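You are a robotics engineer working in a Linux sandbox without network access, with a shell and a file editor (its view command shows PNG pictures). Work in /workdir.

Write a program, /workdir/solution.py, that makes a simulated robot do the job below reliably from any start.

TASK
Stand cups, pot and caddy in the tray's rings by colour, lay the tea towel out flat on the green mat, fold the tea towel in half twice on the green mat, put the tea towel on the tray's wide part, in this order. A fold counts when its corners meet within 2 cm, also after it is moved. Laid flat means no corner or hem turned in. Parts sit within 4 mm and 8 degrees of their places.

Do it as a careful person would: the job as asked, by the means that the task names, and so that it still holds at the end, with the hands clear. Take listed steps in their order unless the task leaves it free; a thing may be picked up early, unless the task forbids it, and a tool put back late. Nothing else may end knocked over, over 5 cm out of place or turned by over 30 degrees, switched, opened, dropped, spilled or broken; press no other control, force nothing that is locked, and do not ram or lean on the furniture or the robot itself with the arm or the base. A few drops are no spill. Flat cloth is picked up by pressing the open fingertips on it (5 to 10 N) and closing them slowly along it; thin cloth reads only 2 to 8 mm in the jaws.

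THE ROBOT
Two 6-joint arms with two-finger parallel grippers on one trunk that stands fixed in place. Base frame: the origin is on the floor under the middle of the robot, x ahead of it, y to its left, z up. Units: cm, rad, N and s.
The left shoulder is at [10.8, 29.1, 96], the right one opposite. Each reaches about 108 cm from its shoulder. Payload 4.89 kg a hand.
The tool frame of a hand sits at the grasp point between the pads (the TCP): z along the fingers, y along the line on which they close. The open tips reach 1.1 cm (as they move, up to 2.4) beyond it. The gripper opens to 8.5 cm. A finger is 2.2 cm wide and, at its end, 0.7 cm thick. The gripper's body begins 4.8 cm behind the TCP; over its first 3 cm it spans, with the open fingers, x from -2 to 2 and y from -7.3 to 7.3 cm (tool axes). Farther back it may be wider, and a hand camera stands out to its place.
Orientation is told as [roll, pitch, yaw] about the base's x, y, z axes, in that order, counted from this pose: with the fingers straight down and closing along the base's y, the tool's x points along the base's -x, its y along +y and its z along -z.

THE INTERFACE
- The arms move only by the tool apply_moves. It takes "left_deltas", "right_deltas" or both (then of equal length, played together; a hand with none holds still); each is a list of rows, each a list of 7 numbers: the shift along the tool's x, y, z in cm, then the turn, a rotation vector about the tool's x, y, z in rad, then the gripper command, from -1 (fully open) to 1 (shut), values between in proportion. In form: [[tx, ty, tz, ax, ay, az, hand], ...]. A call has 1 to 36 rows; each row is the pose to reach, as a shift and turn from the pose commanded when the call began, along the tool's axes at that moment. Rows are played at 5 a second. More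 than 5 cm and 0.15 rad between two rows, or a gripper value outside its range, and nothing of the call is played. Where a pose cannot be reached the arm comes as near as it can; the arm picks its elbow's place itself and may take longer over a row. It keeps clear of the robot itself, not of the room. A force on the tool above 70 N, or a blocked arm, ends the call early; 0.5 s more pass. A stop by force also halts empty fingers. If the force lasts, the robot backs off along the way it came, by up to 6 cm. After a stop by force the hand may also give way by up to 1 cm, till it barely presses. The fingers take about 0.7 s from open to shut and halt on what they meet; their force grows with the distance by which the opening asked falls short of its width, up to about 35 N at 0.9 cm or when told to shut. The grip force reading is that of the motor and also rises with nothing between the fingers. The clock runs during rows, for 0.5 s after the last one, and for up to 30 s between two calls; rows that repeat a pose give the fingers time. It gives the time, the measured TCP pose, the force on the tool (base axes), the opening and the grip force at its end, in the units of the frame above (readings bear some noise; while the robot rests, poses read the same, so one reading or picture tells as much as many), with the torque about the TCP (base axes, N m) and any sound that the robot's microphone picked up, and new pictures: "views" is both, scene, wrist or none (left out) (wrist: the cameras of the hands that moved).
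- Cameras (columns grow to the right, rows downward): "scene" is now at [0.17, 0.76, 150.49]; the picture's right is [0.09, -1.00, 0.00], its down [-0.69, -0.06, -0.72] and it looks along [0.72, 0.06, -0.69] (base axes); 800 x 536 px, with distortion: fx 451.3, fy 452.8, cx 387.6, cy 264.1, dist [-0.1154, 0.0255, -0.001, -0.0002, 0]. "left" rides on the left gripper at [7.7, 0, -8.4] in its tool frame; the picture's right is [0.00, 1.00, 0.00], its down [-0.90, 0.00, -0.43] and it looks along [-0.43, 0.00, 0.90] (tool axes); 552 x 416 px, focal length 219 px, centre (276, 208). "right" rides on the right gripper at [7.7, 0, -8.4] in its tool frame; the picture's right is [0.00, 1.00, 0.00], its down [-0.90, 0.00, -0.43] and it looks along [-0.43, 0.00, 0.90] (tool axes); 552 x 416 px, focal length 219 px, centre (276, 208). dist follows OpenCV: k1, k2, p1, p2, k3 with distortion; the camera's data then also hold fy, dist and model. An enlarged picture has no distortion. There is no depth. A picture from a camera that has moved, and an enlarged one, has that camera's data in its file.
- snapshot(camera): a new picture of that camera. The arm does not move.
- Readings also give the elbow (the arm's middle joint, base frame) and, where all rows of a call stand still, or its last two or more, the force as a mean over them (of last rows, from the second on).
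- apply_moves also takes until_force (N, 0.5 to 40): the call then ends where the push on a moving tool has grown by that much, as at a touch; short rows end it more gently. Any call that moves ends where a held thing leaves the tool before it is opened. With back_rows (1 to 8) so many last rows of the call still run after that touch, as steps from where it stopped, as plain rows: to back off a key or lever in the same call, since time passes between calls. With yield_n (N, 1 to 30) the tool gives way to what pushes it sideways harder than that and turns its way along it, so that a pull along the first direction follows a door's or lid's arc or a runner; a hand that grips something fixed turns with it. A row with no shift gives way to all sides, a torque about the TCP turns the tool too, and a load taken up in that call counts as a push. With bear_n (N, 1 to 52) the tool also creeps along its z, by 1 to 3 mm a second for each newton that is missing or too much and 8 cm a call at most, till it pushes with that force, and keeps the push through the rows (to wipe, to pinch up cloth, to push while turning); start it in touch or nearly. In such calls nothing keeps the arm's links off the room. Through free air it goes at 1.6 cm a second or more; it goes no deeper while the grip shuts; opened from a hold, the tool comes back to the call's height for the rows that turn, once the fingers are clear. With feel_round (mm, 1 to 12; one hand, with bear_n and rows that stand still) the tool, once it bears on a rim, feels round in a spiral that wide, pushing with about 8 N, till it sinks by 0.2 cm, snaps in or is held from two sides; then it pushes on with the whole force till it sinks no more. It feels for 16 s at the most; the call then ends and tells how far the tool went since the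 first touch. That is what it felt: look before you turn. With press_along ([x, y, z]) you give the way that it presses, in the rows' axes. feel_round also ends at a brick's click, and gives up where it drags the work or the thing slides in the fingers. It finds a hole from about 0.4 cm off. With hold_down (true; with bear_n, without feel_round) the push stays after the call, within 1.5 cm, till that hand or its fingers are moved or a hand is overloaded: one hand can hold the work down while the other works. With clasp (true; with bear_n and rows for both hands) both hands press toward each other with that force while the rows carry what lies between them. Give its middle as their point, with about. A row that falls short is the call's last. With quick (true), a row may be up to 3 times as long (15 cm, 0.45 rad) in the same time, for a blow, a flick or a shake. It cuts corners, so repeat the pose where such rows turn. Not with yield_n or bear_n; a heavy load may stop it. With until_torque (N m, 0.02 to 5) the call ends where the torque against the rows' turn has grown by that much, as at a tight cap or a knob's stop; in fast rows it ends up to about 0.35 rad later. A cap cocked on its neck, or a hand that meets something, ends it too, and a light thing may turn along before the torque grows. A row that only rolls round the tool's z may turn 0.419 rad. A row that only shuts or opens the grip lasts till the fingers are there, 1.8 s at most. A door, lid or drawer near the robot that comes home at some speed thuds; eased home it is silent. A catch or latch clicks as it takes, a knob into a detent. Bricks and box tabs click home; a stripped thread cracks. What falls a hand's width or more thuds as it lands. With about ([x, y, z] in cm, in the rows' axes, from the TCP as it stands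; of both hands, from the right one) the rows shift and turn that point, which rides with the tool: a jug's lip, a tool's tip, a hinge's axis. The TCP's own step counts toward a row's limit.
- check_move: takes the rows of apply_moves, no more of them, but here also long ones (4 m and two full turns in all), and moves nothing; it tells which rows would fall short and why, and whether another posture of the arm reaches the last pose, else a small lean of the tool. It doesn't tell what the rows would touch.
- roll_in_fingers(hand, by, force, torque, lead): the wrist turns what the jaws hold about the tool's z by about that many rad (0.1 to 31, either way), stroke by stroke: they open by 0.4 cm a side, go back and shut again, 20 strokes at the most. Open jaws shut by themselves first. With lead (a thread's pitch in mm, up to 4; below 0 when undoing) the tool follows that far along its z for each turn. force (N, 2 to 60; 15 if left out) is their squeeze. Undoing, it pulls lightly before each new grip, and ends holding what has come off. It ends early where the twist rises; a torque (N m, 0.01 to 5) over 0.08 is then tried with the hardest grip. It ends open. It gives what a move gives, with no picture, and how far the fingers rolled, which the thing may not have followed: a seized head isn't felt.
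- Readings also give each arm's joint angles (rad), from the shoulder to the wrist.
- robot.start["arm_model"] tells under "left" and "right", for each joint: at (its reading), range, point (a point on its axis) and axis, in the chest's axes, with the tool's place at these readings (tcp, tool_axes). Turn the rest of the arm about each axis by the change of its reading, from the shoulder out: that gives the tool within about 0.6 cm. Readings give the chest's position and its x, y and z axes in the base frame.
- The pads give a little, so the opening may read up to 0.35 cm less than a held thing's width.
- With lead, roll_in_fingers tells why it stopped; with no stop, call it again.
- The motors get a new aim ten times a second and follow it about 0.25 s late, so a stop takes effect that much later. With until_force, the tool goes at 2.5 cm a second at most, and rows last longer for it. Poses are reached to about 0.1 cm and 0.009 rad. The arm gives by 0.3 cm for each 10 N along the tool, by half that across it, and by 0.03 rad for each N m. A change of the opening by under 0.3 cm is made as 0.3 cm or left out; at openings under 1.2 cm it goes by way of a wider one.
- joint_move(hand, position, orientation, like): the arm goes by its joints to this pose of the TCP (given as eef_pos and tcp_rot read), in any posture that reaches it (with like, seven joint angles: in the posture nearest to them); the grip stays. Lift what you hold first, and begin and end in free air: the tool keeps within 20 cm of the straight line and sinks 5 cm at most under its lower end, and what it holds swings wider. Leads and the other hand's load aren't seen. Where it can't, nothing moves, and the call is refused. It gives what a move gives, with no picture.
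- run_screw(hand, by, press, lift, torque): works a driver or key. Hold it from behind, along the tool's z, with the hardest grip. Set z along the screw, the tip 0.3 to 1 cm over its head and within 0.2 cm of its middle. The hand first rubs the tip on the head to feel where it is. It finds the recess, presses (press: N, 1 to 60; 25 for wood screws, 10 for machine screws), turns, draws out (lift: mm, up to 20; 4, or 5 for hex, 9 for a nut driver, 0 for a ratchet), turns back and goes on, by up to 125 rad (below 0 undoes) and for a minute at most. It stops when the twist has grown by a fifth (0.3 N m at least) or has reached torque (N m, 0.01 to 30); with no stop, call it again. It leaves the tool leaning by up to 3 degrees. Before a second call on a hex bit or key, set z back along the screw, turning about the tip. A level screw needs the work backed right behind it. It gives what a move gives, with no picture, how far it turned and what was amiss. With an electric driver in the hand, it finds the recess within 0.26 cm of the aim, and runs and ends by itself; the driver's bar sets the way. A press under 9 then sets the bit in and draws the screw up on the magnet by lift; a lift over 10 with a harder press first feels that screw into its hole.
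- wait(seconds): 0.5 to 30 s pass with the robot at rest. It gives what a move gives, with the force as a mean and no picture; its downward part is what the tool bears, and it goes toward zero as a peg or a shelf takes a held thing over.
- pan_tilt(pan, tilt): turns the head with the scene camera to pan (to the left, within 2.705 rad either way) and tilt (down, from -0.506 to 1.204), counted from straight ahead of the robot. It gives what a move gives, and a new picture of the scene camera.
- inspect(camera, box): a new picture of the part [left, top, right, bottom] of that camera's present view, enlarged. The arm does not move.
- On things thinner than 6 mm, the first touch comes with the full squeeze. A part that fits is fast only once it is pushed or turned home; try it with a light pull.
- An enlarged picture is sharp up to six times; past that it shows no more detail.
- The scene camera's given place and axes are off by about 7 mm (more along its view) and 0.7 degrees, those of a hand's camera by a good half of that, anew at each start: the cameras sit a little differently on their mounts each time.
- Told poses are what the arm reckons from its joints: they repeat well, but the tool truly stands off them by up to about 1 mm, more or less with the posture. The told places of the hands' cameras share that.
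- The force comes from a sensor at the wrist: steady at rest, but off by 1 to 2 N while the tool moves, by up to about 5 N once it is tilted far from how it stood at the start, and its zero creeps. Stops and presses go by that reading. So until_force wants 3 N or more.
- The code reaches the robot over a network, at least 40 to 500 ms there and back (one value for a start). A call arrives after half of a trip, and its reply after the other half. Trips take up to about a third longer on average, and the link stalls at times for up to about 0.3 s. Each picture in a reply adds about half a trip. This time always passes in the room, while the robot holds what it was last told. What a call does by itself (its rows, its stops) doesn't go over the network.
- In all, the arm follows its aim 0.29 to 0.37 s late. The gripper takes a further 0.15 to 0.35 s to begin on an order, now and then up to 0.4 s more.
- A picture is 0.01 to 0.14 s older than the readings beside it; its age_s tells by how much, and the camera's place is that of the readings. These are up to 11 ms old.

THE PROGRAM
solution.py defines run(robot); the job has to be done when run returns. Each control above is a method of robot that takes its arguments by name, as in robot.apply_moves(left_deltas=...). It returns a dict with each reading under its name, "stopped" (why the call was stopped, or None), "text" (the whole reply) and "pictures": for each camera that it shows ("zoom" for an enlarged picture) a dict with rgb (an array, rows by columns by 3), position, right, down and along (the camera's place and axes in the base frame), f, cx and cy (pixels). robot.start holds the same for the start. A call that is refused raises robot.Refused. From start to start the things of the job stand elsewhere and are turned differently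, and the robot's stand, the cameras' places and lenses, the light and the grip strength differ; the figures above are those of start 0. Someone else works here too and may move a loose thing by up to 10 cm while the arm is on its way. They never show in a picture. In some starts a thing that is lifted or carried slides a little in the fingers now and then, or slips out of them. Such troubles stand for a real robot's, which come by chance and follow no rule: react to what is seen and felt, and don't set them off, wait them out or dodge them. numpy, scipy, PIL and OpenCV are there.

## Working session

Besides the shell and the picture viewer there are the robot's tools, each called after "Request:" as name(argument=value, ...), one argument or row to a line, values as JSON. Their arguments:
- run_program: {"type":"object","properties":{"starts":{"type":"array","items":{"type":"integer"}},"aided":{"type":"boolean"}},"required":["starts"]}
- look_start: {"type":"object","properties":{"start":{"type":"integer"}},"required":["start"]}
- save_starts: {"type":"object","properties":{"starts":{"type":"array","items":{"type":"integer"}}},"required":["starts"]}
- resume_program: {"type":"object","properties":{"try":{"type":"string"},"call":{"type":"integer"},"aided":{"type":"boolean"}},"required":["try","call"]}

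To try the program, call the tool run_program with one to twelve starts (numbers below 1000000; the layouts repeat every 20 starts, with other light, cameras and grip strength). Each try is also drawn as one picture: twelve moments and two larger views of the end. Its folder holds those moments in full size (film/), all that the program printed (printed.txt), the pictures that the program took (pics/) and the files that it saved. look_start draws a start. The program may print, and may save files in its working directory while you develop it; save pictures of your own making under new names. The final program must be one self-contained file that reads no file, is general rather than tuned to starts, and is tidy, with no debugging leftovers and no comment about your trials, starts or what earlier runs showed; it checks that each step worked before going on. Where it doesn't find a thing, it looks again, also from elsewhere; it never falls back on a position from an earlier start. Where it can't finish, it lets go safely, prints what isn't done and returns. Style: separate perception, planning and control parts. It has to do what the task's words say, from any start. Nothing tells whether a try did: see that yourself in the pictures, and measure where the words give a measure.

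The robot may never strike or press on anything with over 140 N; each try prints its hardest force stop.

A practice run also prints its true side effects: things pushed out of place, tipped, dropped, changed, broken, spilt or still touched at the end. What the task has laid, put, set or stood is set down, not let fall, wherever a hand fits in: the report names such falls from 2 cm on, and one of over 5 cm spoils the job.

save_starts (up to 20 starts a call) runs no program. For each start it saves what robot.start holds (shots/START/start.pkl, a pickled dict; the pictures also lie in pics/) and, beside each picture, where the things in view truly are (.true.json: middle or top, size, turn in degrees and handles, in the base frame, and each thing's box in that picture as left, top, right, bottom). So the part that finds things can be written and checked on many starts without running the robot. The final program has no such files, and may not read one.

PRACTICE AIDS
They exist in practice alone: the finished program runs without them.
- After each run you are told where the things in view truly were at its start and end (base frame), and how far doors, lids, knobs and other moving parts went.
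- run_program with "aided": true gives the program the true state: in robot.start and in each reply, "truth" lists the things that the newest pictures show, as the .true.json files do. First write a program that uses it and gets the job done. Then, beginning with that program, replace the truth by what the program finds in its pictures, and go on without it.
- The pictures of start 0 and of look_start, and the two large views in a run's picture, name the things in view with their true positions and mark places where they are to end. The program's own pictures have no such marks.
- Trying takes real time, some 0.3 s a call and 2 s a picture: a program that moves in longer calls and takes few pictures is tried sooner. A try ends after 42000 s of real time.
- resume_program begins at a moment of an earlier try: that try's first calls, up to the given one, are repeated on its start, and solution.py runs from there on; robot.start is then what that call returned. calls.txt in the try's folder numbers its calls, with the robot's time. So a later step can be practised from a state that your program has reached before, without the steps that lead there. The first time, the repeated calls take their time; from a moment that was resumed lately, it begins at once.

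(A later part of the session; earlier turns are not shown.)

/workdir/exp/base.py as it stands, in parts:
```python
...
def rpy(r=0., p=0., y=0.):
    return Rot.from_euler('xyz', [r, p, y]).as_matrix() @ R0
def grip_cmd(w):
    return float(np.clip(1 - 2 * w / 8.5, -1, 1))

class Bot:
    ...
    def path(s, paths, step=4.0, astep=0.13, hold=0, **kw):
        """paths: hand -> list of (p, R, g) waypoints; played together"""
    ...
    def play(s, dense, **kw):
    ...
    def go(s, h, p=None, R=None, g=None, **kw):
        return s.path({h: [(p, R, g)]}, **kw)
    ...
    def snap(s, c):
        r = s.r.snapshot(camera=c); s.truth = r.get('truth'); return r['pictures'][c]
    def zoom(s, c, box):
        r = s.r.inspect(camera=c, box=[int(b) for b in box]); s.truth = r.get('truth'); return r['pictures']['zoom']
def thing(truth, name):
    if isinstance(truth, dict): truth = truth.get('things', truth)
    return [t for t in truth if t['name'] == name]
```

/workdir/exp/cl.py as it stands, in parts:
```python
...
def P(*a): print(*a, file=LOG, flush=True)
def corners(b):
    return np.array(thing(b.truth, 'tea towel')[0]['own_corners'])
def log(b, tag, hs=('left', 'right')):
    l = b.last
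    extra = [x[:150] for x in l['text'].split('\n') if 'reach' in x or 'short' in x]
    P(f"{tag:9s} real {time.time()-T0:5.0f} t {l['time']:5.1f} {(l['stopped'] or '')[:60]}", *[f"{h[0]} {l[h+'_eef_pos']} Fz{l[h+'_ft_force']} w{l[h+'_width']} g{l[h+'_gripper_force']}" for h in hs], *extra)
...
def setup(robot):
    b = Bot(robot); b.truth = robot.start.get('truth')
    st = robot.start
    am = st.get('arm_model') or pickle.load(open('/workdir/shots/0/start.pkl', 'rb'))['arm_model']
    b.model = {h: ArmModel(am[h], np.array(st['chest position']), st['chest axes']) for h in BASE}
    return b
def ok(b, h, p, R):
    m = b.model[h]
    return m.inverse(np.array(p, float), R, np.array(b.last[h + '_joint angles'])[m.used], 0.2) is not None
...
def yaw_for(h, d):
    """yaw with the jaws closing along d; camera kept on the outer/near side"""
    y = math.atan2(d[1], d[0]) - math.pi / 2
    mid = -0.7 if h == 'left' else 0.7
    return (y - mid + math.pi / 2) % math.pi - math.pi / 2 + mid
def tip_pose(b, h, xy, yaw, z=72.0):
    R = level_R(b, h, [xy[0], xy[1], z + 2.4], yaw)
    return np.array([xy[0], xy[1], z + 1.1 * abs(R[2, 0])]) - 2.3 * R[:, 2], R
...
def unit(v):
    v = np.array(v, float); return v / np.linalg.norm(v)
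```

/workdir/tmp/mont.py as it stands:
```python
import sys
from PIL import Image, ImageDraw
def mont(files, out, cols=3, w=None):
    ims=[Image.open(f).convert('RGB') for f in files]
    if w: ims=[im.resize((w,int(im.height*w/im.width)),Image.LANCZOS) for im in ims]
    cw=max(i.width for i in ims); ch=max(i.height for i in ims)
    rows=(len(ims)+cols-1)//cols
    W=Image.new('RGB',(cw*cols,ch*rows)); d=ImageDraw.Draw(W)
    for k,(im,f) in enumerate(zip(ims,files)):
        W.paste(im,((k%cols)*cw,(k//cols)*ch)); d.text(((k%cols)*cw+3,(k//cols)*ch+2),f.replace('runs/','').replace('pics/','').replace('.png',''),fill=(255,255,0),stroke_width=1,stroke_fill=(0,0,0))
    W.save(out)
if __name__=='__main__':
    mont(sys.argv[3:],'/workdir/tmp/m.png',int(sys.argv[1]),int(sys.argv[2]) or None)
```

```bash
cd /workdir; cat runs/004_start0/log.txt | cut -c1-220; grep -h "LOOK\|unreach\|reach" runs/004_start[125]/log.txt | cut -c1-200; python3 tmp/mont.py 4 450 runs/004_start*/pics/*zoom.png
```

```text
above     real    15 t   4.6  l [71.71, 46.91, 81.34] Fz[0.4, 0.1, 0.3] w5.04 g0.1
press     real    40 t   6.8  l [71.86, 46.98, 74.58] Fz[-0.8, -0.3, 5.2] w5.08 g0.7
closed    real   119 t  10.7  l [71.95, 46.97, 74.94] Fz[1.9, 0.2, 8.4] w0.56 g21.7
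carried   real   267 t  18.9  l [71.63, -37.05, 75.21] Fz[0.1, 0.8, 5.7] w0.4 g35.0
released  real   332 t  22.9  l [71.75, -37.05, 86.71] Fz[-0.4, -0.9, -1.3] w4.0 g0.0
LOOK one [[72.4, -34.3, 73.2], [67.2, -25.9, 74.5], [67.4, -1.2, 72.1], [86.4, -11.3, 72.1]] 0.46 top 75.5
above     real   361 t  31.2  l [67.76, -3.15, 81.15] Fz[-0.2, -0.1, 0.1] w4.0 g0.1 r [72.18, -32.35, 81.31] Fz[0.2, 0.3, -0.3] w4.0 g0.1
press     real   384 t  33.4  l [67.77, -3.11, 74.52] Fz[-0.9, 0.4, 5.0] w4.0 g0.4 r [72.18, -32.36, 74.61] Fz[-1.3, 1.2, 6.9] w4.0 g1.0
closed    real   581 t  42.2  l [67.86, -3.15, 74.67] Fz[0.2, -1.4, 3.8] w0.12 g7.1 r [72.22, -32.41, 74.8] Fz[-0.2, 0.0, 6.7] w0.88 g8.6
carried   real   624 t  44.6 stopped in row 8 (left hand): the held thing left the tool;  l [69.89, 4.59, 96.38] Fz[0.2, -0.1, -0.2] w0.0 g0.0 r [71.36, -33.88, 96.28] Fz[0.3, 0.4, -0.3] w0.2 g33.2
released  real   649 t  48.0  l [69.93, 4.57, 108.36] Fz[0.0, -0.2, 0.2] w4.0 g0.0 r [71.38, -33.9, 108.24] Fz[-0.2, -0.3, -0.1] w4.04 g0.1
LOOK diag [[74.7, -38.2, 72.1], [69.2, -36.6, 79.4], [62.1, -19.4, 72.1], [73.5, -17.8, 72.1]] 0.3 top 79.6
above     real   676 t  55.3  l [71.91, -19.82, 80.83] Fz[0.1, -0.7, -0.3] w4.0 g0.0 r [73.14, -36.32, 81.24] Fz[-0.6, -0.3, 0.2] w4.0 g0.1
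press     real   696 t  57.4  l [72.14, -19.91, 74.45] Fz[0.0, 0.5, 2.2] w4.0 g0.6 r [73.14, -36.27, 74.83] Fz[-1.3, -0.5, 11.8] w4.04 g2.5
closed    real   804 t  66.6  l [72.09, -19.9, 74.63] Fz[0.1, 0.0, 2.5] w0.23 g11.6 r [73.19, -36.19, 75.02] Fz[1.6, 0.5, 10.5] w0.4 g34.9
carried   real   844 t  69.8 stopped in row 12 (left hand): the held thing left the tool; l [71.16, 2.12, 103.83] Fz[-0.2, 0.2, 0.5] w0.0 g0.0 r [71.31, -31.76, 103.5] Fz[-0.4, 0.1, -0.7] w0.33 g34.9
released  real   868 t  73.7  l [71.19, 2.08, 115.81] Fz[0.4, -0.1, -0.5] w4.0 g0.0 r [71.3, -31.76, 115.5] Fz[-0.1, 0.5, -0.6] w4.04 g0.1
LOOK flat [[74.9, -29.7, 72.1], [73.5, -41.3, 72.3], [72.5, -28.4, 72.1], [69.9, -25.0, 72.1]] 0.18 top 80.5
LOOK one [[62.8, -33.2, 72.5], [59.7, -20.3, 72.3], [76.2, -1.2, 72.4], [69.7, -22.9, 72.1]] 0.42 top 75.6
LOOK diag [[59.8, -38.9, 72.1], [51.4, -28.4, 72.4], [49.5, -29.0, 66.2], [56.1, -41.0, 72.1]] 0.14 top 83.5
unreachable level left [np.float64(57.09896355128482), np.float64(-38.70826008822895), 74.4]
above     real   664 t  55.6  l [55.94, -22.2, 84.93] Fz[-5.5, 6.4, -5.6] w3.91 g0.0 r [58.77, -35.06, 86.35] Fz[5.6, -6.3, 6.2] w4.8 g0.1 left hand out of reach, approached as far as the arm can: row
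LOOK one [[67.6, -36.6, 72.4], [68.7, -30.7, 73.0], [64.4, -1.4, 72.8], [70.0, -8.3, 74.6]] 0.32 top 76.0
LOOK diag [[87.2, -36.2, 73.1], [83.1, -24.3, 73.7], [84.3, -3.1, 72.1], [76.3, -18.4, 72.2]] 0.34 top 75.8
LOOK flat [[58.2, 2.0, 72.2], [54.4, -2.7, 69.8], [56.2, 7.9, 72.1], [72.0, 8.7, 73.0]] 0.2 top 80.2
LOOK one [[68.8, -41.3, 72.8], [62.0, -28.8, 73.3], [60.6, -6.3, 72.1], [82.0, -16.1, 72.1]] 0.46 top 75.2
LOOK diag [[85.4, -38.7, 72.1], [73.2, -18.3, 72.3], [86.4, 3.6, 73.2], [63.7, -5.1, 72.2]] 0.49 top 75.8
LOOK flat [[85.8, -41.3, 72.4], [66.8, -32.6, 72.7], [82.5, -20.7, 73.7], [58.1, -17.6, 72.2]] 0.39 top 77.0
```

View /workdir/tmp/m.png

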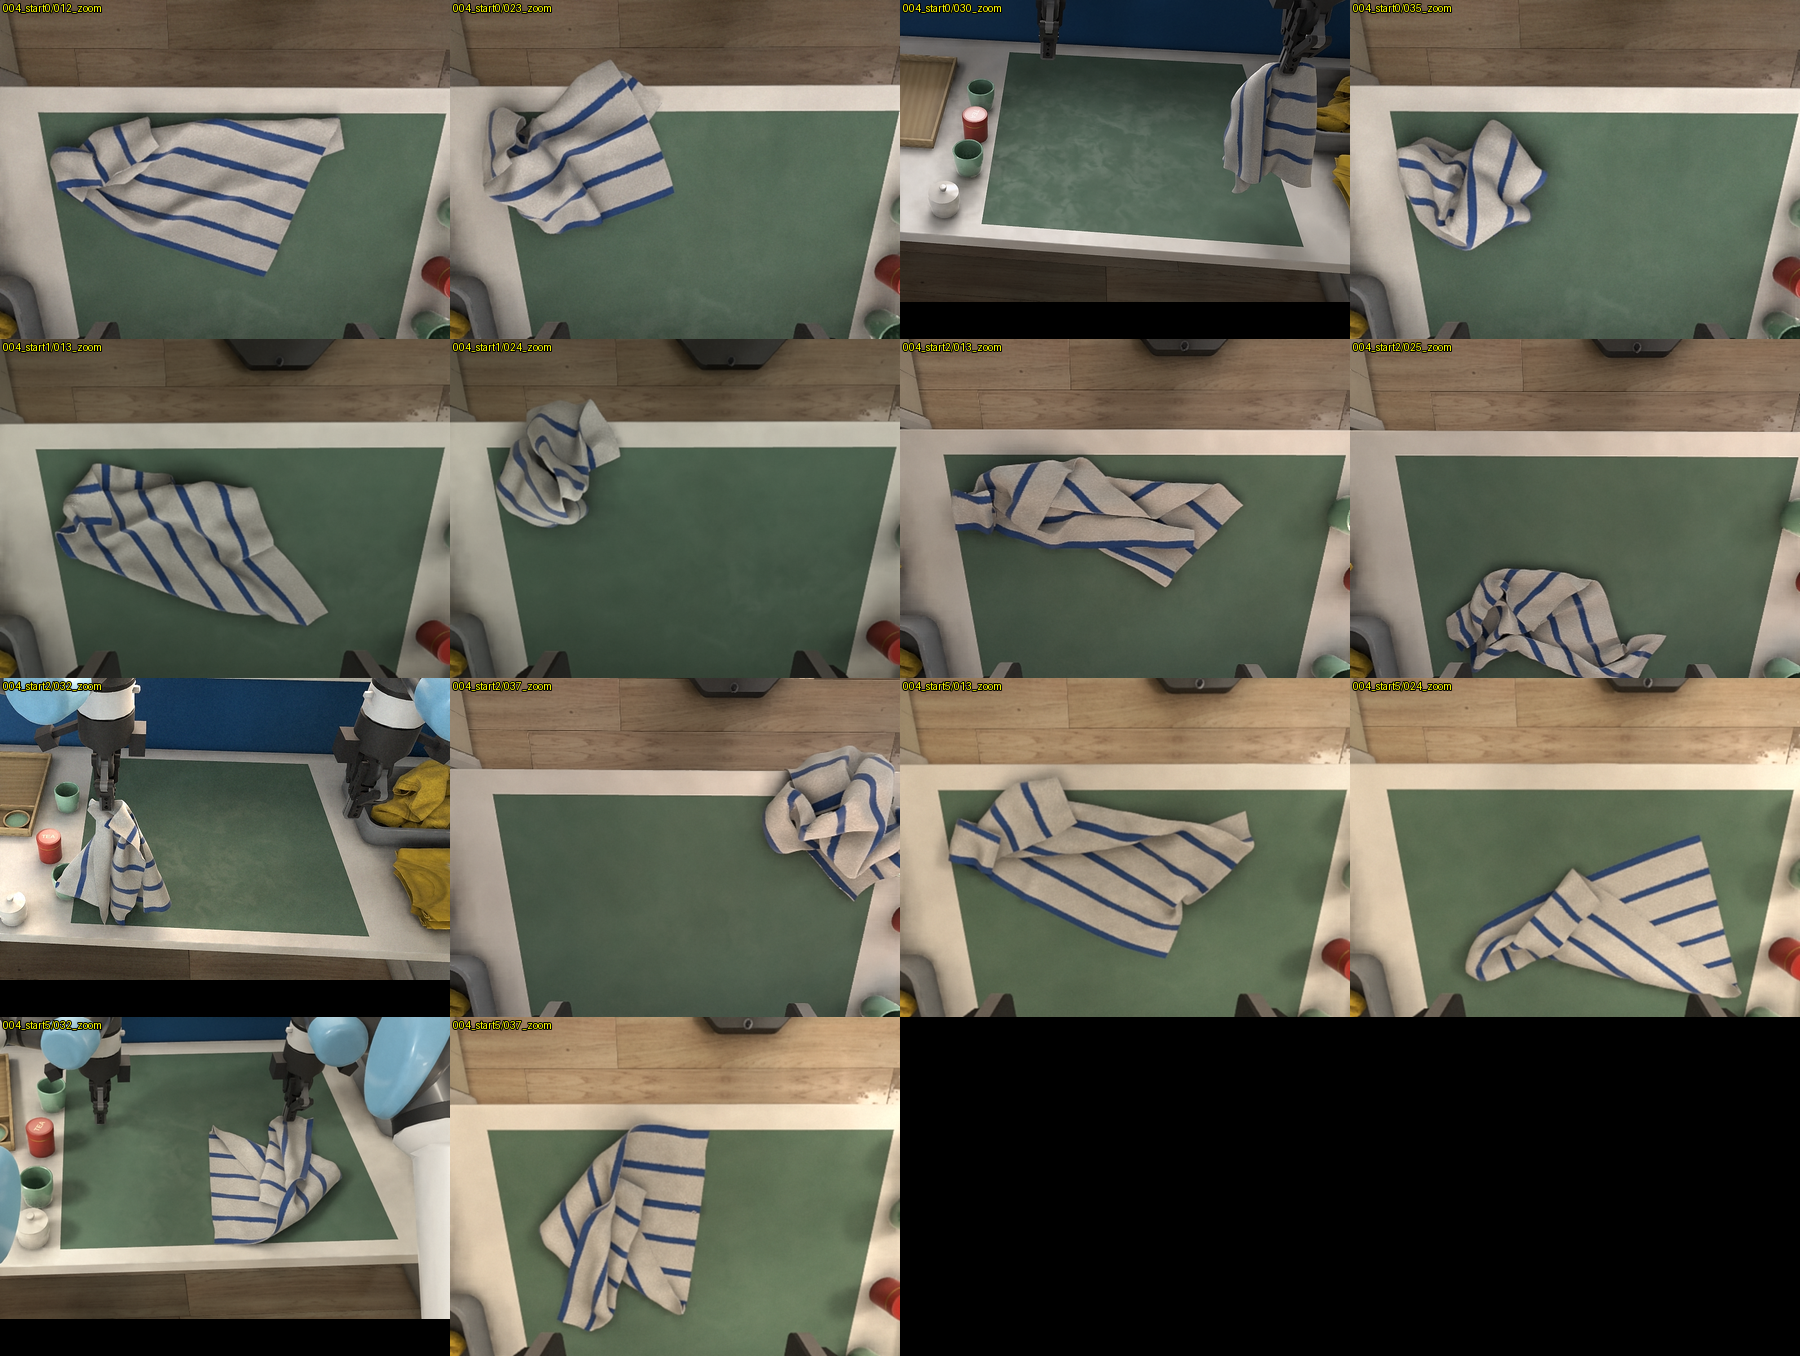

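```bash
cd /workdir; head -12 runs/004_start0/calls.txt; grep -h "closed\|carried" runs/004_start[125]/log.txt | cut -c1-220
cat > exp/e4.py <<'EOF'
def close_test(b, h, xy, yaw, w, mode, depth=0.0):
    p, R = tip_pose(b, h, xy, yaw); g0 = grip_cmd(w)
    b.path({h: [(p + [0, 0, 5], R, g0)]}, step=4.9, astep=0.145)
    b.play({h: [(p + [0, 0, dz], R, g0) for dz in (2, 0.6, -depth)]}); log(b, 'press', [h])
    b.zoom(h, [156, 150, 396, 331])
    if mode == 'one': rows = [[0, 0, 0, 0, 0, 0, 1]]
    elif mode == 'two': rows = [[0, 0, 0, 0, 0, 0, grip_cmd(w / 2)], [0, 0, 0, 0, 0, 0, 1]]
    elif mode == 'wig': rows = [[0.15 * (-1) ** i, 0, 0, 0, 0, 0, g] for i, g in enumerate([*np.linspace(g0, 1, 6)[1:], 1, 1])]
    b.last = b.r.apply_moves(**{h + '_deltas': rows}); b.g[h] = 1; log(b, 'closed ' + mode, [h])
    b.zoom(h, [156, 150, 396, 331])
    b.go(h, p + [0, 0, 6], step=3); log(b, 'lifted', [h])
    b.zoom(h, [156, 150, 396, 331]); P(corners(b).tolist())
    b.go(h, p + [0, 0, 0.6], step=3)
    b.play({h: [(p + [0, 0, dz], R, g0) for dz in (0.6, 2, 5, 8)]}); log(b, 'released', [h])
    b.zoom(h, [156, 100, 396, 281]); P(corners(b).tolist())
def run(robot):
    b = setup(robot); b.snap('right'); c = corners(b); P(c.tolist())
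    for w, inside, along, mode in ((3, 1.0, 1.8, 'one'), (3, 2.2, 1.8, 'wig'), (4, 1.0, 1.8, 'two')):
        c = corners(b)
        e = unit(c[2, :2] - c[3, :2]); n = np.array([-e[1], e[0]])
        if n @ (c[0, :2] - c[3, :2]) < 0: n = -n
        P('TEST', w, inside, along, mode)
        close_test(b, 'right', c[3, :2] + along * e + inside * n, yaw_for('right', n), w, mode)
EOF
cat exp/base.py exp/kin.py exp/cl.py exp/e4.py > solution.py
```

```text
1 2.7 s apply_moves
2 4.6 s apply_moves
3 6.8 s apply_moves
4 10.7 s apply_moves
5 18.9 s apply_moves
6 22.9 s apply_moves
7 27.4 s apply_moves
8 27.6 s snapshot
9 27.9 s inspect
10 31.2 s apply_moves
11 33.4 s apply_moves
12 42.2 s apply_moves
closed    real   243 t  15.0  l [66.39, 47.91, 74.96] Fz[1.0, -1.2, 9.4] w0.77 g5.0
carried   real   360 t  22.4  l [62.61, -37.61, 75.09] Fz[0.3, 2.4, 8.3] w0.29 g34.6
closed    real   562 t  42.2  l [75.27, -3.05, 74.58] Fz[-1.0, -1.4, 2.5] w0.19 g31.7 r [63.38, -31.26, 74.67] Fz[0.4, 0.8, 4.9] w0.19 g35.9
carried   real   610 t  45.4 stopped in row 13 (left hand): the held thing left the tool; l [57.15, 8.25, 100.89] Fz[-0.4, -0.5, 0.2] w0.0 g26.4 r [57.26, -34.68, 100.86] Fz[0.4, 0.1, 0.2] w0.19 g35.4
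closed    real   143 t  11.6  l [70.64, 45.49, 74.91] Fz[0.1, 1.0, 6.3] w0.48 g17.5
carried   real   288 t  19.4  l [67.41, -37.42, 75.17] Fz[0.9, 0.3, 3.5] w0.41 g28.8
closed    real   597 t  45.8  l [64.53, -3.43, 74.56] Fz[0.3, -0.1, 2.0] w0.2 g24.3 r [67.36, -34.61, 74.87] Fz[0.3, -0.8, 7.0] w0.71 g5.9
carried   real   681 t  51.3  l [85.97, 8.09, 75.44] Fz[0.6, -9.6, -0.3] w0.24 g24.8 r [85.9, -34.3, 75.18] Fz[-1.0, 10.1, 1.1] w0.32 g28.6
closed    real   849 t  78.0  l [78.46, -19.03, 74.76] Fz[1.3, -0.1, 2.2] w0.64 g3.5 r [87.46, -33.75, 74.76] Fz[-0.1, 0.3, 5.4] w0.71 g4.3
carried   real   919 t  82.3 stopped in row 16 (right hand): the held thing left the tool l [60.12, 4.91, 101.1] Fz[0.7, 0.0, -0.4] w0.28 g28.6 r [60.12, -31.22, 101.1] Fz[0.3, 0.0, 0.6] w0.0 g16.8
closed    real   253 t  15.5  l [63.89, 40.83, 74.78] Fz[-0.5, 1.4, 5.2] w0.72 g7.3
carried   real   385 t  23.6  l [66.96, -41.85, 74.91] Fz[1.5, 1.9, 3.9] w0.68 g6.3
closed    real   571 t  43.5  l [61.02, -8.27, 74.53] Fz[0.7, 0.7, 2.6] w0.2 g26.3 r [68.53, -39.38, 74.84] Fz[0.5, -0.2, 6.2] w0.16 g30.2
carried   real   641 t  48.9  l [86.01, 3.32, 75.11] Fz[-0.6, 0.0, 0.0] w0.2 g26.1 r [85.88, -39.69, 74.92] Fz[-0.7, 0.2, -0.3] w0.16 g29.3
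closed    real   751 t  67.2  l [66.13, -5.91, 74.54] Fz[0.3, 0.3, 2.0] w0.0 g21.9 r [85.64, -36.23, 74.69] Fz[-1.0, 0.1, 3.9] w0.2 g29.6
carried   real   803 t  73.0  l [86.96, -0.24, 75.28] Fz[-0.6, 0.4, -0.4] w0.0 g22.1 r [87.01, -36.14, 75.16] Fz[-0.3, 0.2, -0.1] w0.2 g29.3
```

Request:
resume_program(
  try="004_start0",
  call=9,
  aided=true,
)

```text
start 0: the program ran to its end; ended at 67 s after 31 calls; force stops 0; side effects: none; picture: runs/005_start0/film.png
truly, at the start (base frame, cm): tea tray middle [95.0, 37.6, 73.0], turned -90.0 degrees; small tea cup middle [75.8, 15.7, 74.6], turned 102.0 degrees; small tea cup middle [94.4, 15.8, 74.6], turned -115.0 degrees; sugar pot middle [66.0, 18.6, 74.8], turned -113.0 degrees; tea caddy middle [85.2, 15.7, 74.8], turned 167.0 degrees; tea towel middle [72.8, 36.7, 73.8], its own corners [[71.5, 49.4, 72.2], [67.0, 41.7, 72.1], [78.2, 22.4, 72.1], [68.9, 30.4, 74.0]], 19% lying open; green mat top [89.0, -15.2, 72.0], turned -90.0 degrees; tray's wide part top [95.0, 33.8, 72.6], turned -90.0 degrees
truly, at the end (base frame, cm): tea tray middle [95.0, 37.6, 73.0], turned -90.0 degrees; small tea cup middle [75.8, 15.7, 74.6], turned 102.0 degrees; small tea cup middle [94.4, 15.8, 74.6], turned -115.0 degrees; sugar pot middle [66.0, 18.6, 74.8], turned -113.0 degrees; tea caddy middle [85.2, 15.7, 74.8], turned 167.0 degrees; tea towel middle [74.1, -22.3, 72.7], its own corners [[75.3, -31.9, 73.4], [68.5, -24.3, 73.2], [70.7, 0.4, 72.1], [89.2, -8.4, 72.1]], 50% lying open; green mat top [89.0, -15.2, 72.0], turned -90.0 degrees; tray's wide part top [95.0, 33.8, 72.6], turned -90.0 degrees
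```

```bash
cd /workdir; R=$(ls -d runs/* | tail -1); cat $R/log.txt | cut -c1-150;  python3 tmp/mont.py 4 400 $R/pics/*zoom.png
```

```text
[[72.4, -34.3, 73.2], [67.2, -25.9, 74.5], [67.4, -1.2, 72.1], [86.4, -11.3, 72.1]]
TEST 3 1.0 1.8 one
press     real   280 t  32.3  r [84.41, -11.38, 74.51] Fz[-0.6, 0.7, 4.2] w2.96 g0.4
closed one real   303 t  34.4  r [84.46, -11.37, 74.56] Fz[0.0, 0.3, 5.5] w0.2 g35.0
lifted    real   323 t  36.1  r [84.32, -11.31, 80.04] Fz[0.1, 0.2, -0.4] w0.2 g35.0
[[72.4, -34.1, 73.2], [67.0, -25.8, 74.3], [68.2, -0.7, 72.1], [85.6, -11.9, 77.5]]
released  real   363 t  39.5  r [84.27, -11.38, 82.32] Fz[0.4, 0.5, -0.1] w3.0 g0.1
[[72.4, -34.1, 73.2], [66.9, -25.8, 74.3], [68.2, -0.7, 72.1], [87.2, -10.9, 72.1]]
TEST 3 2.2 1.8 wig
press     real   376 t  42.6  r [84.56, -12.02, 74.5] Fz[0.0, -0.2, 3.2] w3.0 g0.2
closed wig real   408 t  45.3  r [84.57, -11.96, 74.55] Fz[1.3, 0.5, 4.3] w0.23 g4.6
lifted    real   428 t  47.0  r [84.48, -11.96, 80.08] Fz[-0.5, -0.1, 0.1] w0.23 g4.7
[[73.8, -33.1, 73.3], [67.8, -24.9, 73.9], [69.5, -0.2, 72.1], [87.0, -11.5, 76.9]]
released  real   457 t  50.5  r [84.58, -11.94, 82.32] Fz[0.3, 0.6, 0.0] w3.04 g0.0
[[73.8, -33.1, 73.4], [67.7, -24.9, 74.0], [69.5, -0.2, 72.1], [88.9, -9.5, 72.1]]
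TEST 4 1.0 1.8 two
press     real   467 t  54.4  r [86.9, -9.62, 74.4] Fz[0.4, 0.9, 1.6] w4.04 g0.2
closed two real   524 t  61.3  r [86.94, -9.63, 74.61] Fz[0.0, -0.6, 4.3] w0.33 g9.3
lifted    real   538 t  63.0  r [86.82, -9.61, 80.07] Fz[0.3, -0.1, -0.3] w0.33 g9.4
[[75.4, -31.9, 73.4], [68.5, -24.4, 73.2], [70.7, 0.4, 72.1], [88.0, -10.1, 77.7]]
released  real   558 t  66.5  r [86.8, -9.61, 82.29] Fz[0.3, -0.2, 0.0] w4.0 g0.1
[[75.3, -31.9, 73.4], [68.5, -24.3, 73.2], [70.7, 0.4, 72.1], [89.2, -8.4, 72.1]]
```

View /workdir/tmp/m.png

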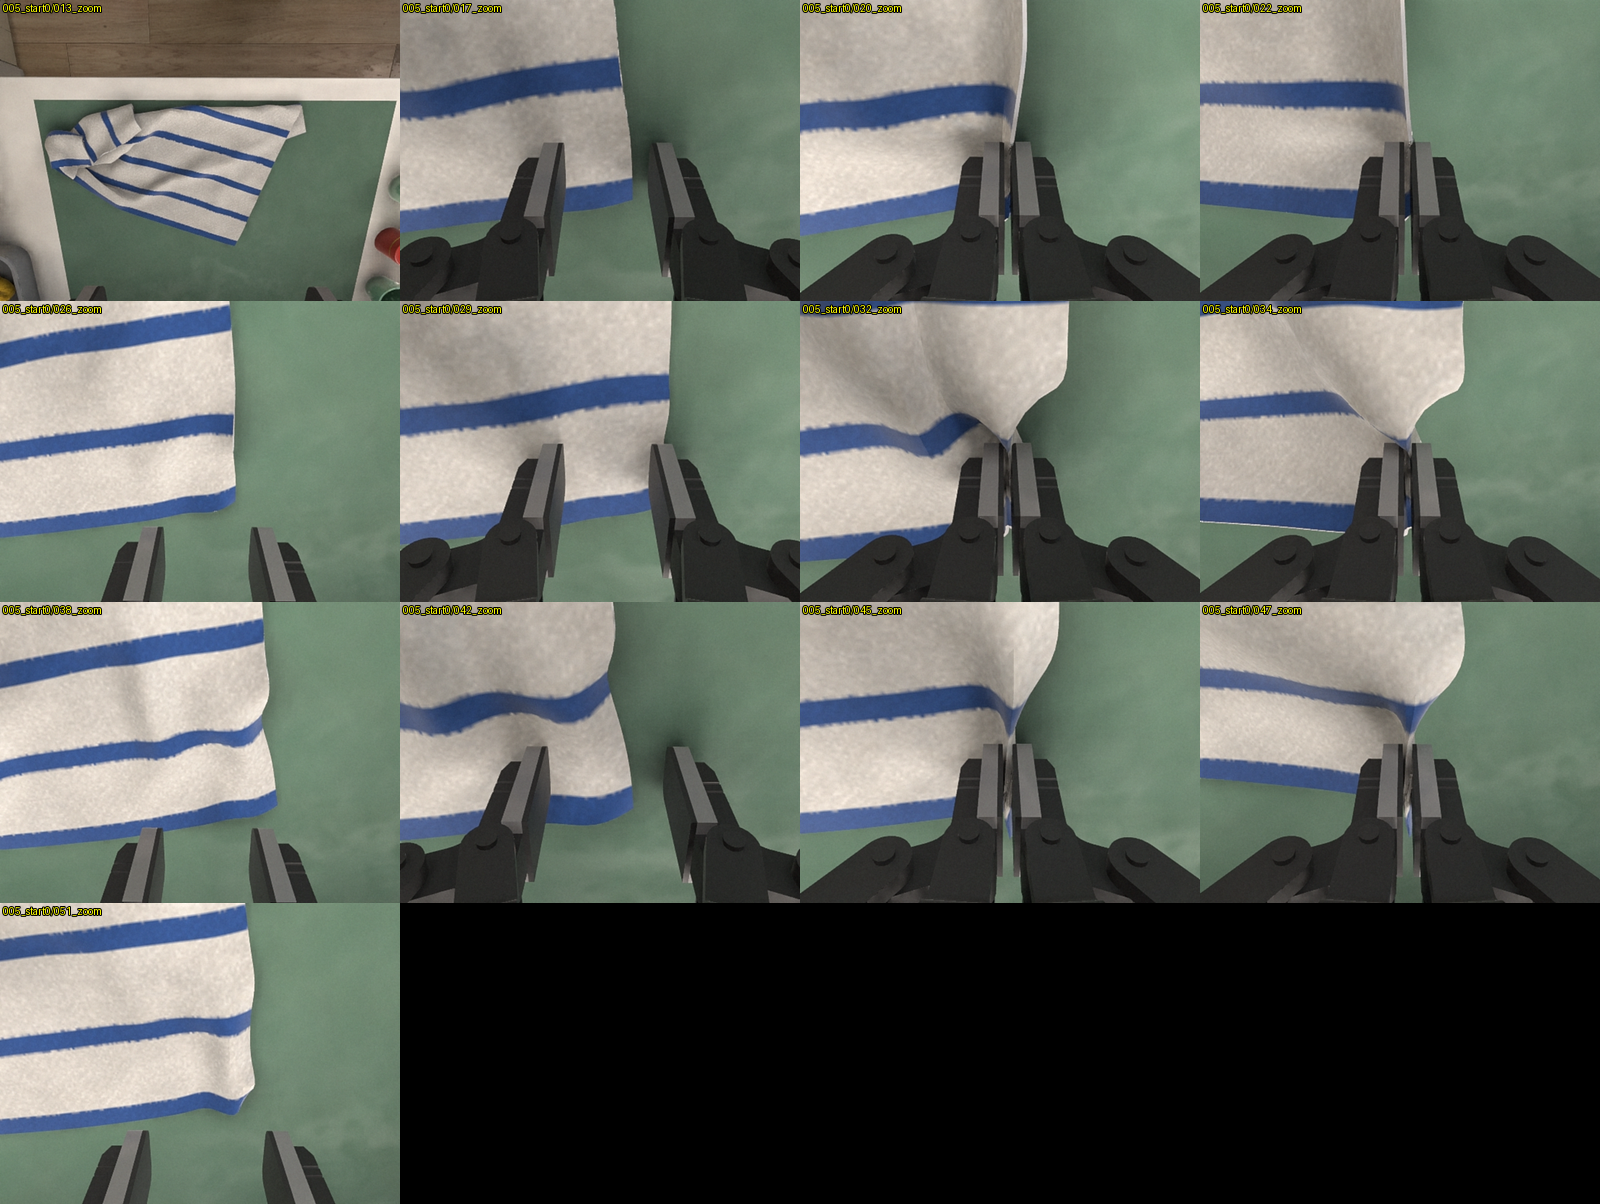

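```bash
cd /workdir
cat > exp/e5.py <<'EOF'
CAM = np.array([7.7, 0, -8.4])
def view(b, h, target, dist, yaw, pitch, up=0.2):
    R = rpy(0, pitch, yaw); a = 0.445 - up
    ray = R @ np.array([-math.sin(a), 0, math.cos(a)])
    p = np.array(target, float) - dist * ray - R @ CAM
    return p, R
def run(robot):
    b = setup(robot); T = robot.start['truth']; D = {'truth': T, 'pics': []}
    def keep(tag, p): D['pics'].append((tag, p))
    mat = np.array(thing(T, 'green mat')[0]['top']); near = mat[0] - 26; left = mat[1] + 27
    tray = thing(T, 'tea tray')[0]; wide = np.array(thing(T, "tray's wide part")[0]['top']); tc = np.array(tray['centre'])
    b.path({'right': [([50, -50, 104], rpy(), None)], 'left': [([45, 65, 104], rpy(), None)]}, step=4.9)
    s = b.snap('scene'); keep('scene', s)
    def proj(p):
        d = np.array(p) - s['position']; return s['cx'] + s['f'] * (d @ s['right']) / (d @ s['along']), s['cy'] + s['f'] * (d @ s['down']) / (d @ s['along'])
    u, v = proj([near + 20, left + 15, 72]); keep('scenezoom', b.zoom('scene', [u - 135, v - 90, u + 135, v + 90]))
    for h, tgt in (('right', [near + 14, left - 22, 72]), ('left', [near + 18, left + 14, 72])):
        for dist, yaw, pitch in ((44, 0, 0), (36, 1.2, 0.15), (30, 0.4, -0.4), (38, -1.2, 0.1), (32, -0.3, 0.35)):
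            p, R = view(b, h, tgt, dist, yaw, pitch)
            if not ok(b, h, p, R): P('no', h, dist, yaw); continue
            b.go(h, p, R, step=4.9, astep=0.145, hold=1); log(b, 'calib', [h]); keep('calib_' + h, b.snap(h))
        if h == 'right': b.go(h, [50, -50, 104], rpy(), step=4.9, astep=0.145)
    n = unit((tc - wide)[:2]); rc = np.r_[tc[:2] + 10.05 * n, 72.7]
    for pitch in (0.0, -0.15, -0.3, -0.45, -0.6, -0.75):
        p, R = view(b, 'left', rc, 28, 0, pitch)
        if ok(b, 'left', p, R): break
    b.go('left', p, R, step=4.9, astep=0.145, hold=1); keep('rings', b.snap('left')); keep('ringszoom', b.zoom('left', [136, 50, 416, 261]))
    for t in T:
        if t['name'] in ('small tea cup', 'sugar pot', 'tea caddy'):
            for pitch in (0.0, -0.15, -0.3, -0.45, -0.6):
                R = rpy(0, pitch, 0); p = np.array(t['centre']) + [0, 0, 9]
                if ok(b, 'left', p, R): break
            b.go('left', p, R, step=4.9, astep=0.145, hold=1); keep('obj ' + t['name'], b.snap('left'))
            if t['name'] == 'sugar pot': keep('potzoom', b.zoom('left', [196, 110, 356, 231]))
    pickle.dump(D, open('data.pkl', 'wb'))
EOF
cat exp/base.py exp/kin.py exp/cl.py exp/e5.py > solution.py
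```

```text
(no output)
```

Request:
run_program(
  starts=[0,3,5,7,9,12,14,16],
  aided=true,
)

```text
start 0: the program ran to its end; ended at 48 s after 32 calls; force stops 0; side effects: none; picture: runs/006_start0/film.png
truly, at the start (base frame, cm): tea tray middle [95.0, 37.6, 73.0], turned -90.0 degrees; small tea cup middle [75.8, 15.7, 74.6], turned 102.0 degrees; small tea cup middle [94.4, 15.8, 74.6], turned -115.0 degrees; sugar pot middle [66.0, 18.6, 74.8], turned -113.0 degrees; tea caddy middle [85.2, 15.7, 74.8], turned 167.0 degrees; tea towel middle [72.8, 36.7, 73.8], its own corners [[71.5, 49.4, 72.2], [67.0, 41.7, 72.1], [78.2, 22.4, 72.1], [68.9, 30.4, 74.0]], 19% lying open; green mat top [89.0, -15.2, 72.0], turned -90.0 degrees; tray's wide part top [95.0, 33.8, 72.6], turned -90.0 degrees
truly, at the end (base frame, cm): tea tray middle [95.0, 37.6, 73.0], turned -90.0 degrees; small tea cup middle [75.8, 15.7, 74.6], turned 102.0 degrees; small tea cup middle [94.4, 15.8, 74.6], turned -115.0 degrees; sugar pot middle [66.0, 18.6, 74.8], turned -113.0 degrees; tea caddy middle [85.2, 15.7, 74.8], turned 167.0 degrees; tea towel middle [72.8, 36.7, 73.8], its own corners [[71.5, 49.4, 72.2], [67.0, 41.7, 72.1], [78.2, 22.4, 72.1], [68.9, 30.4, 74.0]], 19% lying open; green mat top [89.0, -15.2, 72.0], turned -90.0 degrees; tray's wide part top [95.0, 33.8, 72.6], turned -90.0 degrees; folded yellow t-shirt middle [73.8, -61.4, 75.1], turned 1.0 degrees; folded yellow t-shirt middle [73.5, -61.6, 73.0], turned -1.0 degrees

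start 3: the program ran to its end; ended at 46 s after 36 calls; force stops 0; side effects: none; picture: runs/006_start3/film.png
truly, at the start (base frame, cm): tea tray middle [90.5, 37.1, 73.0], turned 92.0 degrees; small tea cup middle [60.5, 14.2, 74.6], turned -172.0 degrees; small tea cup middle [93.8, 12.9, 74.6], turned 128.0 degrees; sugar pot middle [55.6, 24.3, 74.8], turned 93.0 degrees; tea caddy middle [71.9, 14.7, 74.8], turned -165.0 degrees; tea towel middle [59.7, 38.3, 74.0], its own corners [[57.7, 50.1, 72.1], [54.4, 41.3, 72.1], [66.4, 24.8, 72.3], [54.9, 34.2, 73.0]], 19% lying open; green mat top [79.0, -15.2, 72.0], turned -90.0 degrees; tray's wide part top [90.3, 40.8, 72.6], turned 92.0 degrees
truly, at the end (base frame, cm): tea tray middle [90.5, 37.1, 73.0], turned 92.0 degrees; small tea cup middle [60.5, 14.2, 74.6], turned -172.0 degrees; small tea cup middle [93.8, 12.9, 74.6], turned 128.0 degrees; sugar pot middle [55.6, 24.3, 74.8], turned 93.0 degrees; tea caddy middle [74.7, 8.8, 74.8], turned -166.0 degrees; tea towel middle [59.7, 38.3, 74.0], its own corners [[57.7, 50.1, 72.1], [54.4, 41.3, 72.1], [66.4, 24.8, 72.3], [54.9, 34.2, 73.0]], 19% lying open; green mat top [79.0, -15.2, 72.0], turned -90.0 degrees; tray's wide part top [90.3, 40.8, 72.6], turned 92.0 degrees; folded yellow t-shirt middle [63.8, -61.4, 75.1], turned 1.0 degrees; folded yellow t-shirt middle [63.5, -61.6, 73.0], turned -1.0 degrees

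start 5: the program ran to its end; ended at 45 s after 34 calls; force stops 0; side effects: none; picture: runs/006_start5/film.png
truly, at the start (base frame, cm): tea tray middle [93.1, 31.4, 73.0], turned 7.0 degrees; small tea cup middle [68.8, 10.7, 74.6], turned -85.0 degrees; small tea cup middle [93.3, 9.1, 74.6], turned 125.0 degrees; sugar pot middle [60.5, 11.1, 74.8], turned -106.0 degrees; tea caddy middle [81.0, 10.6, 74.8], turned -25.0 degrees; tea towel middle [65.9, 31.1, 74.0], its own corners [[63.3, 43.2, 72.3], [59.9, 34.6, 72.1], [74.6, 19.4, 72.1], [74.7, 24.1, 72.1]], 20% lying open; green mat top [84.0, -20.2, 72.0], turned -90.0 degrees; tray's wide part top [96.8, 31.8, 72.6], turned 7.0 degrees; teapot lid middle [92.9, 70.3, 86.9], turned 110.0 degrees; microfibre cloth middle [65.1, 77.9, 74.3], its own corners [[47.4, 93.7, 74.3], [49.5, 61.4, 74.3], [81.8, 62.8, 74.4], [79.7, 95.0, 74.3]], 100% lying open; teapot middle [93.0, 70.0, 79.9], turned 110.0 degrees
truly, at the end (base frame, cm): tea tray middle [93.1, 31.4, 73.0], turned 7.0 degrees; small tea cup middle [68.8, 10.7, 74.6], turned -85.0 degrees; small tea cup middle [93.3, 9.1, 74.6], turned 125.0 degrees; sugar pot middle [60.5, 11.1, 74.8], turned -106.0 degrees; tea caddy middle [81.0, 10.6, 74.8], turned -25.0 degrees; tea towel middle [65.9, 31.1, 74.0], its own corners [[63.3, 43.2, 72.3], [59.9, 34.6, 72.1], [74.6, 19.4, 72.1], [74.7, 24.1, 72.1]], 20% lying open; green mat top [84.0, -20.2, 72.0], turned -90.0 degrees; tray's wide part top [96.8, 31.8, 72.6], turned 7.0 degrees; folded yellow t-shirt middle [68.8, -66.4, 75.1], turned 1.0 degrees; folded yellow t-shirt middle [68.5, -66.6, 73.0], turned -1.0 degrees

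start 7: the program ran to its end; ended at 45 s after 34 calls; force stops 0; side effects: none; picture: runs/006_start7/film.png
truly, at the start (base frame, cm): tea tray middle [95.1, 30.9, 73.0], turned 3.0 degrees; small tea cup middle [71.5, 10.8, 74.6], turned -109.0 degrees; small tea cup middle [87.7, 10.7, 74.6], turned -105.0 degrees; sugar pot middle [62.3, 9.0, 74.8], turned -134.0 degrees; tea caddy middle [80.0, 8.0, 74.8], turned -83.0 degrees; tea towel middle [69.0, 34.4, 74.1], its own corners [[70.3, 47.2, 72.1], [64.3, 40.7, 72.1], [72.5, 20.5, 72.1], [73.5, 25.8, 72.1]], 21% lying open; green mat top [84.0, -20.2, 72.0], turned -90.0 degrees; tray's wide part top [98.8, 31.1, 72.6], turned 3.0 degrees; teapot lid middle [92.9, 70.3, 86.9], turned 110.0 degrees; teapot middle [93.0, 70.0, 79.9], turned 110.0 degrees; microfibre cloth middle [65.1, 77.9, 74.3], its own corners [[47.4, 93.7, 74.3], [49.5, 61.4, 74.3], [81.8, 62.8, 74.4], [79.7, 95.0, 74.3]], 100% lying open
truly, at the end (base frame, cm): tea tray middle [95.1, 30.9, 73.0], turned 3.0 degrees; small tea cup middle [71.5, 10.8, 74.6], turned -109.0 degrees; small tea cup middle [87.7, 10.7, 74.6], turned -105.0 degrees; sugar pot middle [62.3, 9.0, 74.8], turned -134.0 degrees; tea caddy middle [80.0, 8.0, 74.8], turned -83.0 degrees; tea towel middle [69.0, 34.4, 74.1], its own corners [[70.3, 47.2, 72.1], [64.3, 40.7, 72.1], [72.5, 20.5, 72.1], [73.5, 25.8, 72.1]], 21% lying open; green mat top [84.0, -20.2, 72.0], turned -90.0 degrees; tray's wide part top [98.8, 31.1, 72.6], turned 3.0 degrees; folded yellow t-shirt middle [68.8, -66.4, 75.1], turned 1.0 degrees; folded yellow t-shirt middle [68.5, -66.6, 73.0], turned -1.0 degrees

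start 9: the program ran to its end; ended at 46 s after 36 calls; force stops 0; side effects: none; picture: runs/006_start9/film.png
truly, at the start (base frame, cm): tea tray middle [94.0, 41.1, 73.0], turned 3.0 degrees; small tea cup middle [68.6, 22.0, 74.6], turned -72.0 degrees; small tea cup middle [93.5, 18.1, 74.6], turned -96.0 degrees; sugar pot middle [60.3, 10.0, 74.8], turned -10.0 degrees; tea caddy middle [83.6, 20.4, 74.8], turned -89.0 degrees; tea towel middle [69.6, 41.0, 73.9], its own corners [[70.2, 53.2, 72.3], [64.8, 45.5, 72.1], [73.7, 26.6, 72.1], [63.7, 36.0, 72.8]], 18% lying open; green mat top [84.0, -10.2, 72.0], turned -90.0 degrees; tray's wide part top [97.7, 41.3, 72.6], turned 3.0 degrees
truly, at the end (base frame, cm): tea tray middle [94.0, 41.1, 73.0], turned 3.0 degrees; small tea cup middle [68.6, 22.0, 74.6], turned -72.0 degrees; small tea cup middle [93.5, 18.1, 74.6], turned -96.0 degrees; sugar pot middle [60.3, 10.0, 74.8], turned -10.0 degrees; tea caddy middle [83.6, 20.4, 74.8], turned -89.0 degrees; tea towel middle [69.6, 41.0, 73.9], its own corners [[70.2, 53.2, 72.3], [64.8, 45.5, 72.1], [73.7, 26.6, 72.1], [63.7, 36.0, 72.8]], 18% lying open; green mat top [84.0, -10.2, 72.0], turned -90.0 degrees; tray's wide part top [97.7, 41.3, 72.6], turned 3.0 degrees; folded yellow t-shirt middle [68.8, -56.4, 75.1], turned 1.0 degrees; folded yellow t-shirt middle [68.5, -56.6, 73.0], turned -1.0 degrees

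start 12: the program ran to its end; ended at 52 s after 36 calls; force stops 0; side effects: none; picture: runs/006_start12/film.png
truly, at the start (base frame, cm): tea tray middle [92.1, 35.1, 73.0], turned -174.0 degrees; small tea cup middle [71.8, 16.8, 74.6], turned -85.0 degrees; small tea cup middle [93.1, 14.6, 74.6], turned 79.0 degrees; sugar pot middle [61.6, 15.9, 74.8], turned -38.0 degrees; tea caddy middle [79.7, 14.8, 74.8], turned -91.0 degrees; tea towel middle [64.2, 35.3, 74.0], its own corners [[63.6, 48.1, 72.2], [58.5, 40.0, 72.1], [68.4, 21.0, 72.1], [63.8, 31.2, 76.1]], 19% lying open; green mat top [84.0, -15.2, 72.0], turned -90.0 degrees; tray's wide part top [88.4, 34.7, 72.6], turned -174.0 degrees; teapot lid middle [92.9, 75.3, 86.9], turned 110.0 degrees; microfibre cloth middle [65.1, 82.9, 74.3], its own corners [[47.4, 98.7, 74.3], [49.5, 66.4, 74.3], [81.8, 67.8, 74.4], [79.7, 100.0, 74.3]], 100% lying open; teapot middle [93.0, 75.0, 79.9], turned 110.0 degrees
truly, at the end (base frame, cm): tea tray middle [92.1, 35.1, 73.0], turned -174.0 degrees; small tea cup middle [71.8, 16.8, 74.6], turned -85.0 degrees; small tea cup middle [93.1, 14.6, 74.6], turned 79.0 degrees; sugar pot middle [61.6, 15.9, 74.8], turned -38.0 degrees; tea caddy middle [79.7, 14.8, 74.8], turned -91.0 degrees; tea towel middle [64.2, 35.3, 74.0], its own corners [[63.6, 48.1, 72.2], [58.5, 40.0, 72.1], [68.4, 21.0, 72.1], [63.8, 31.2, 76.1]], 19% lying open; green mat top [84.0, -15.2, 72.0], turned -90.0 degrees; tray's wide part top [88.4, 34.7, 72.6], turned -174.0 degrees; folded yellow t-shirt middle [68.8, -61.4, 75.1], turned 1.0 degrees; folded yellow t-shirt middle [68.5, -61.6, 73.0], turned -1.0 degrees

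start 14: the program ran to its end; ended at 51 s after 34 calls; force stops 0; side effects: none; picture: runs/006_start14/film.png
truly, at the start (base frame, cm): tea tray middle [97.4, 33.9, 73.0], turned -172.0 degrees; small tea cup middle [70.0, 8.6, 74.6], turned -100.0 degrees; small tea cup middle [100.8, 8.0, 74.6], turned -52.0 degrees; sugar pot middle [60.7, 8.7, 74.8], turned -104.0 degrees; tea caddy middle [83.4, 12.1, 74.8], turned -80.0 degrees; tea towel middle [64.4, 33.1, 74.2], its own corners [[65.9, 44.4, 72.1], [59.7, 38.7, 72.1], [69.9, 19.7, 72.2], [67.9, 27.8, 73.5]], 20% lying open; green mat top [84.0, -20.2, 72.0], turned -90.0 degrees; tray's wide part top [93.7, 33.4, 72.6], turned -172.0 degrees
truly, at the end (base frame, cm): tea tray middle [97.4, 33.9, 73.0], turned -172.0 degrees; small tea cup middle [70.0, 8.6, 74.6], turned -100.0 degrees; small tea cup middle [100.8, 8.0, 74.6], turned -52.0 degrees; sugar pot middle [60.7, 8.7, 74.8], turned -104.0 degrees; tea caddy middle [83.4, 12.1, 74.8], turned -80.0 degrees; tea towel middle [64.4, 33.1, 74.2], its own corners [[65.9, 44.4, 72.1], [59.7, 38.7, 72.1], [69.9, 19.7, 72.2], [67.9, 27.8, 73.5]], 20% lying open; green mat top [84.0, -20.2, 72.0], turned -90.0 degrees; tray's wide part top [93.7, 33.4, 72.6], turned -172.0 degrees; folded yellow t-shirt middle [68.8, -66.4, 75.1], turned 1.0 degrees; folded yellow t-shirt middle [68.5, -66.6, 73.0], turned -1.0 degrees

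start 16: the program ran to its end; ended at 57 s after 36 calls; force stops 0; side effects: none; picture: runs/006_start16/film.png
truly, at the start (base frame, cm): tea tray middle [92.2, 36.1, 73.0], turned 80.0 degrees; small tea cup middle [66.0, 15.0, 74.6], turned -86.0 degrees; small tea cup middle [85.1, 14.3, 74.6], turned -77.0 degrees; sugar pot middle [55.5, 21.1, 74.8], turned -95.0 degrees; tea caddy middle [73.2, 14.1, 74.8], turned -92.0 degrees; tea towel middle [59.2, 38.7, 73.8], its own corners [[56.5, 51.0, 72.2], [52.1, 44.8, 72.1], [67.0, 25.7, 72.7], [67.3, 27.8, 72.2]], 25% lying open; green mat top [79.0, -15.2, 72.0], turned -90.0 degrees; tray's wide part top [92.9, 39.8, 72.6], turned 80.0 degrees
truly, at the end (base frame, cm): tea tray middle [92.2, 36.1, 73.0], turned 80.0 degrees; small tea cup middle [66.0, 15.0, 74.6], turned -86.0 degrees; small tea cup middle [85.1, 14.3, 74.6], turned -77.0 degrees; sugar pot middle [55.5, 21.1, 74.8], turned -95.0 degrees; tea caddy middle [73.2, 14.1, 74.8], turned -92.0 degrees; tea towel middle [59.2, 38.7, 73.8], its own corners [[56.5, 51.0, 72.2], [52.1, 44.8, 72.1], [67.0, 25.7, 72.7], [67.3, 27.8, 72.2]], 25% lying open; green mat top [79.0, -15.2, 72.0], turned -90.0 degrees; tray's wide part top [92.9, 39.8, 72.6], turned 80.0 degrees; folded yellow t-shirt middle [63.8, -61.4, 75.1], turned 1.0 degrees; folded yellow t-shirt middle [63.5, -61.6, 73.0], turned -1.0 degrees
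```

```bash
cd /workdir
python3 - <<'EOF'
import pickle,cv2,numpy as np
rows=[]
for s in (0,7,14,16):
    D=pickle.load(open(f'runs/006_start{s}/data.pkl','rb'))
    d={t:p for t,p in D['pics']}
    rows.append(np.hstack([cv2.resize(d[k]['rgb'],(440,330),interpolation=cv2.INTER_AREA) for k in ('scenezoom','ringszoom','potzoom','obj tea caddy')]))
cv2.imwrite('tmp/m.png',np.vstack(rows)[...,::-1])
EOF
grep -h "^no" runs/006*/log.txt | sort | uniq -c
```

```text
      4 no left 32 -0.3
      1 no right 32 -0.3
```

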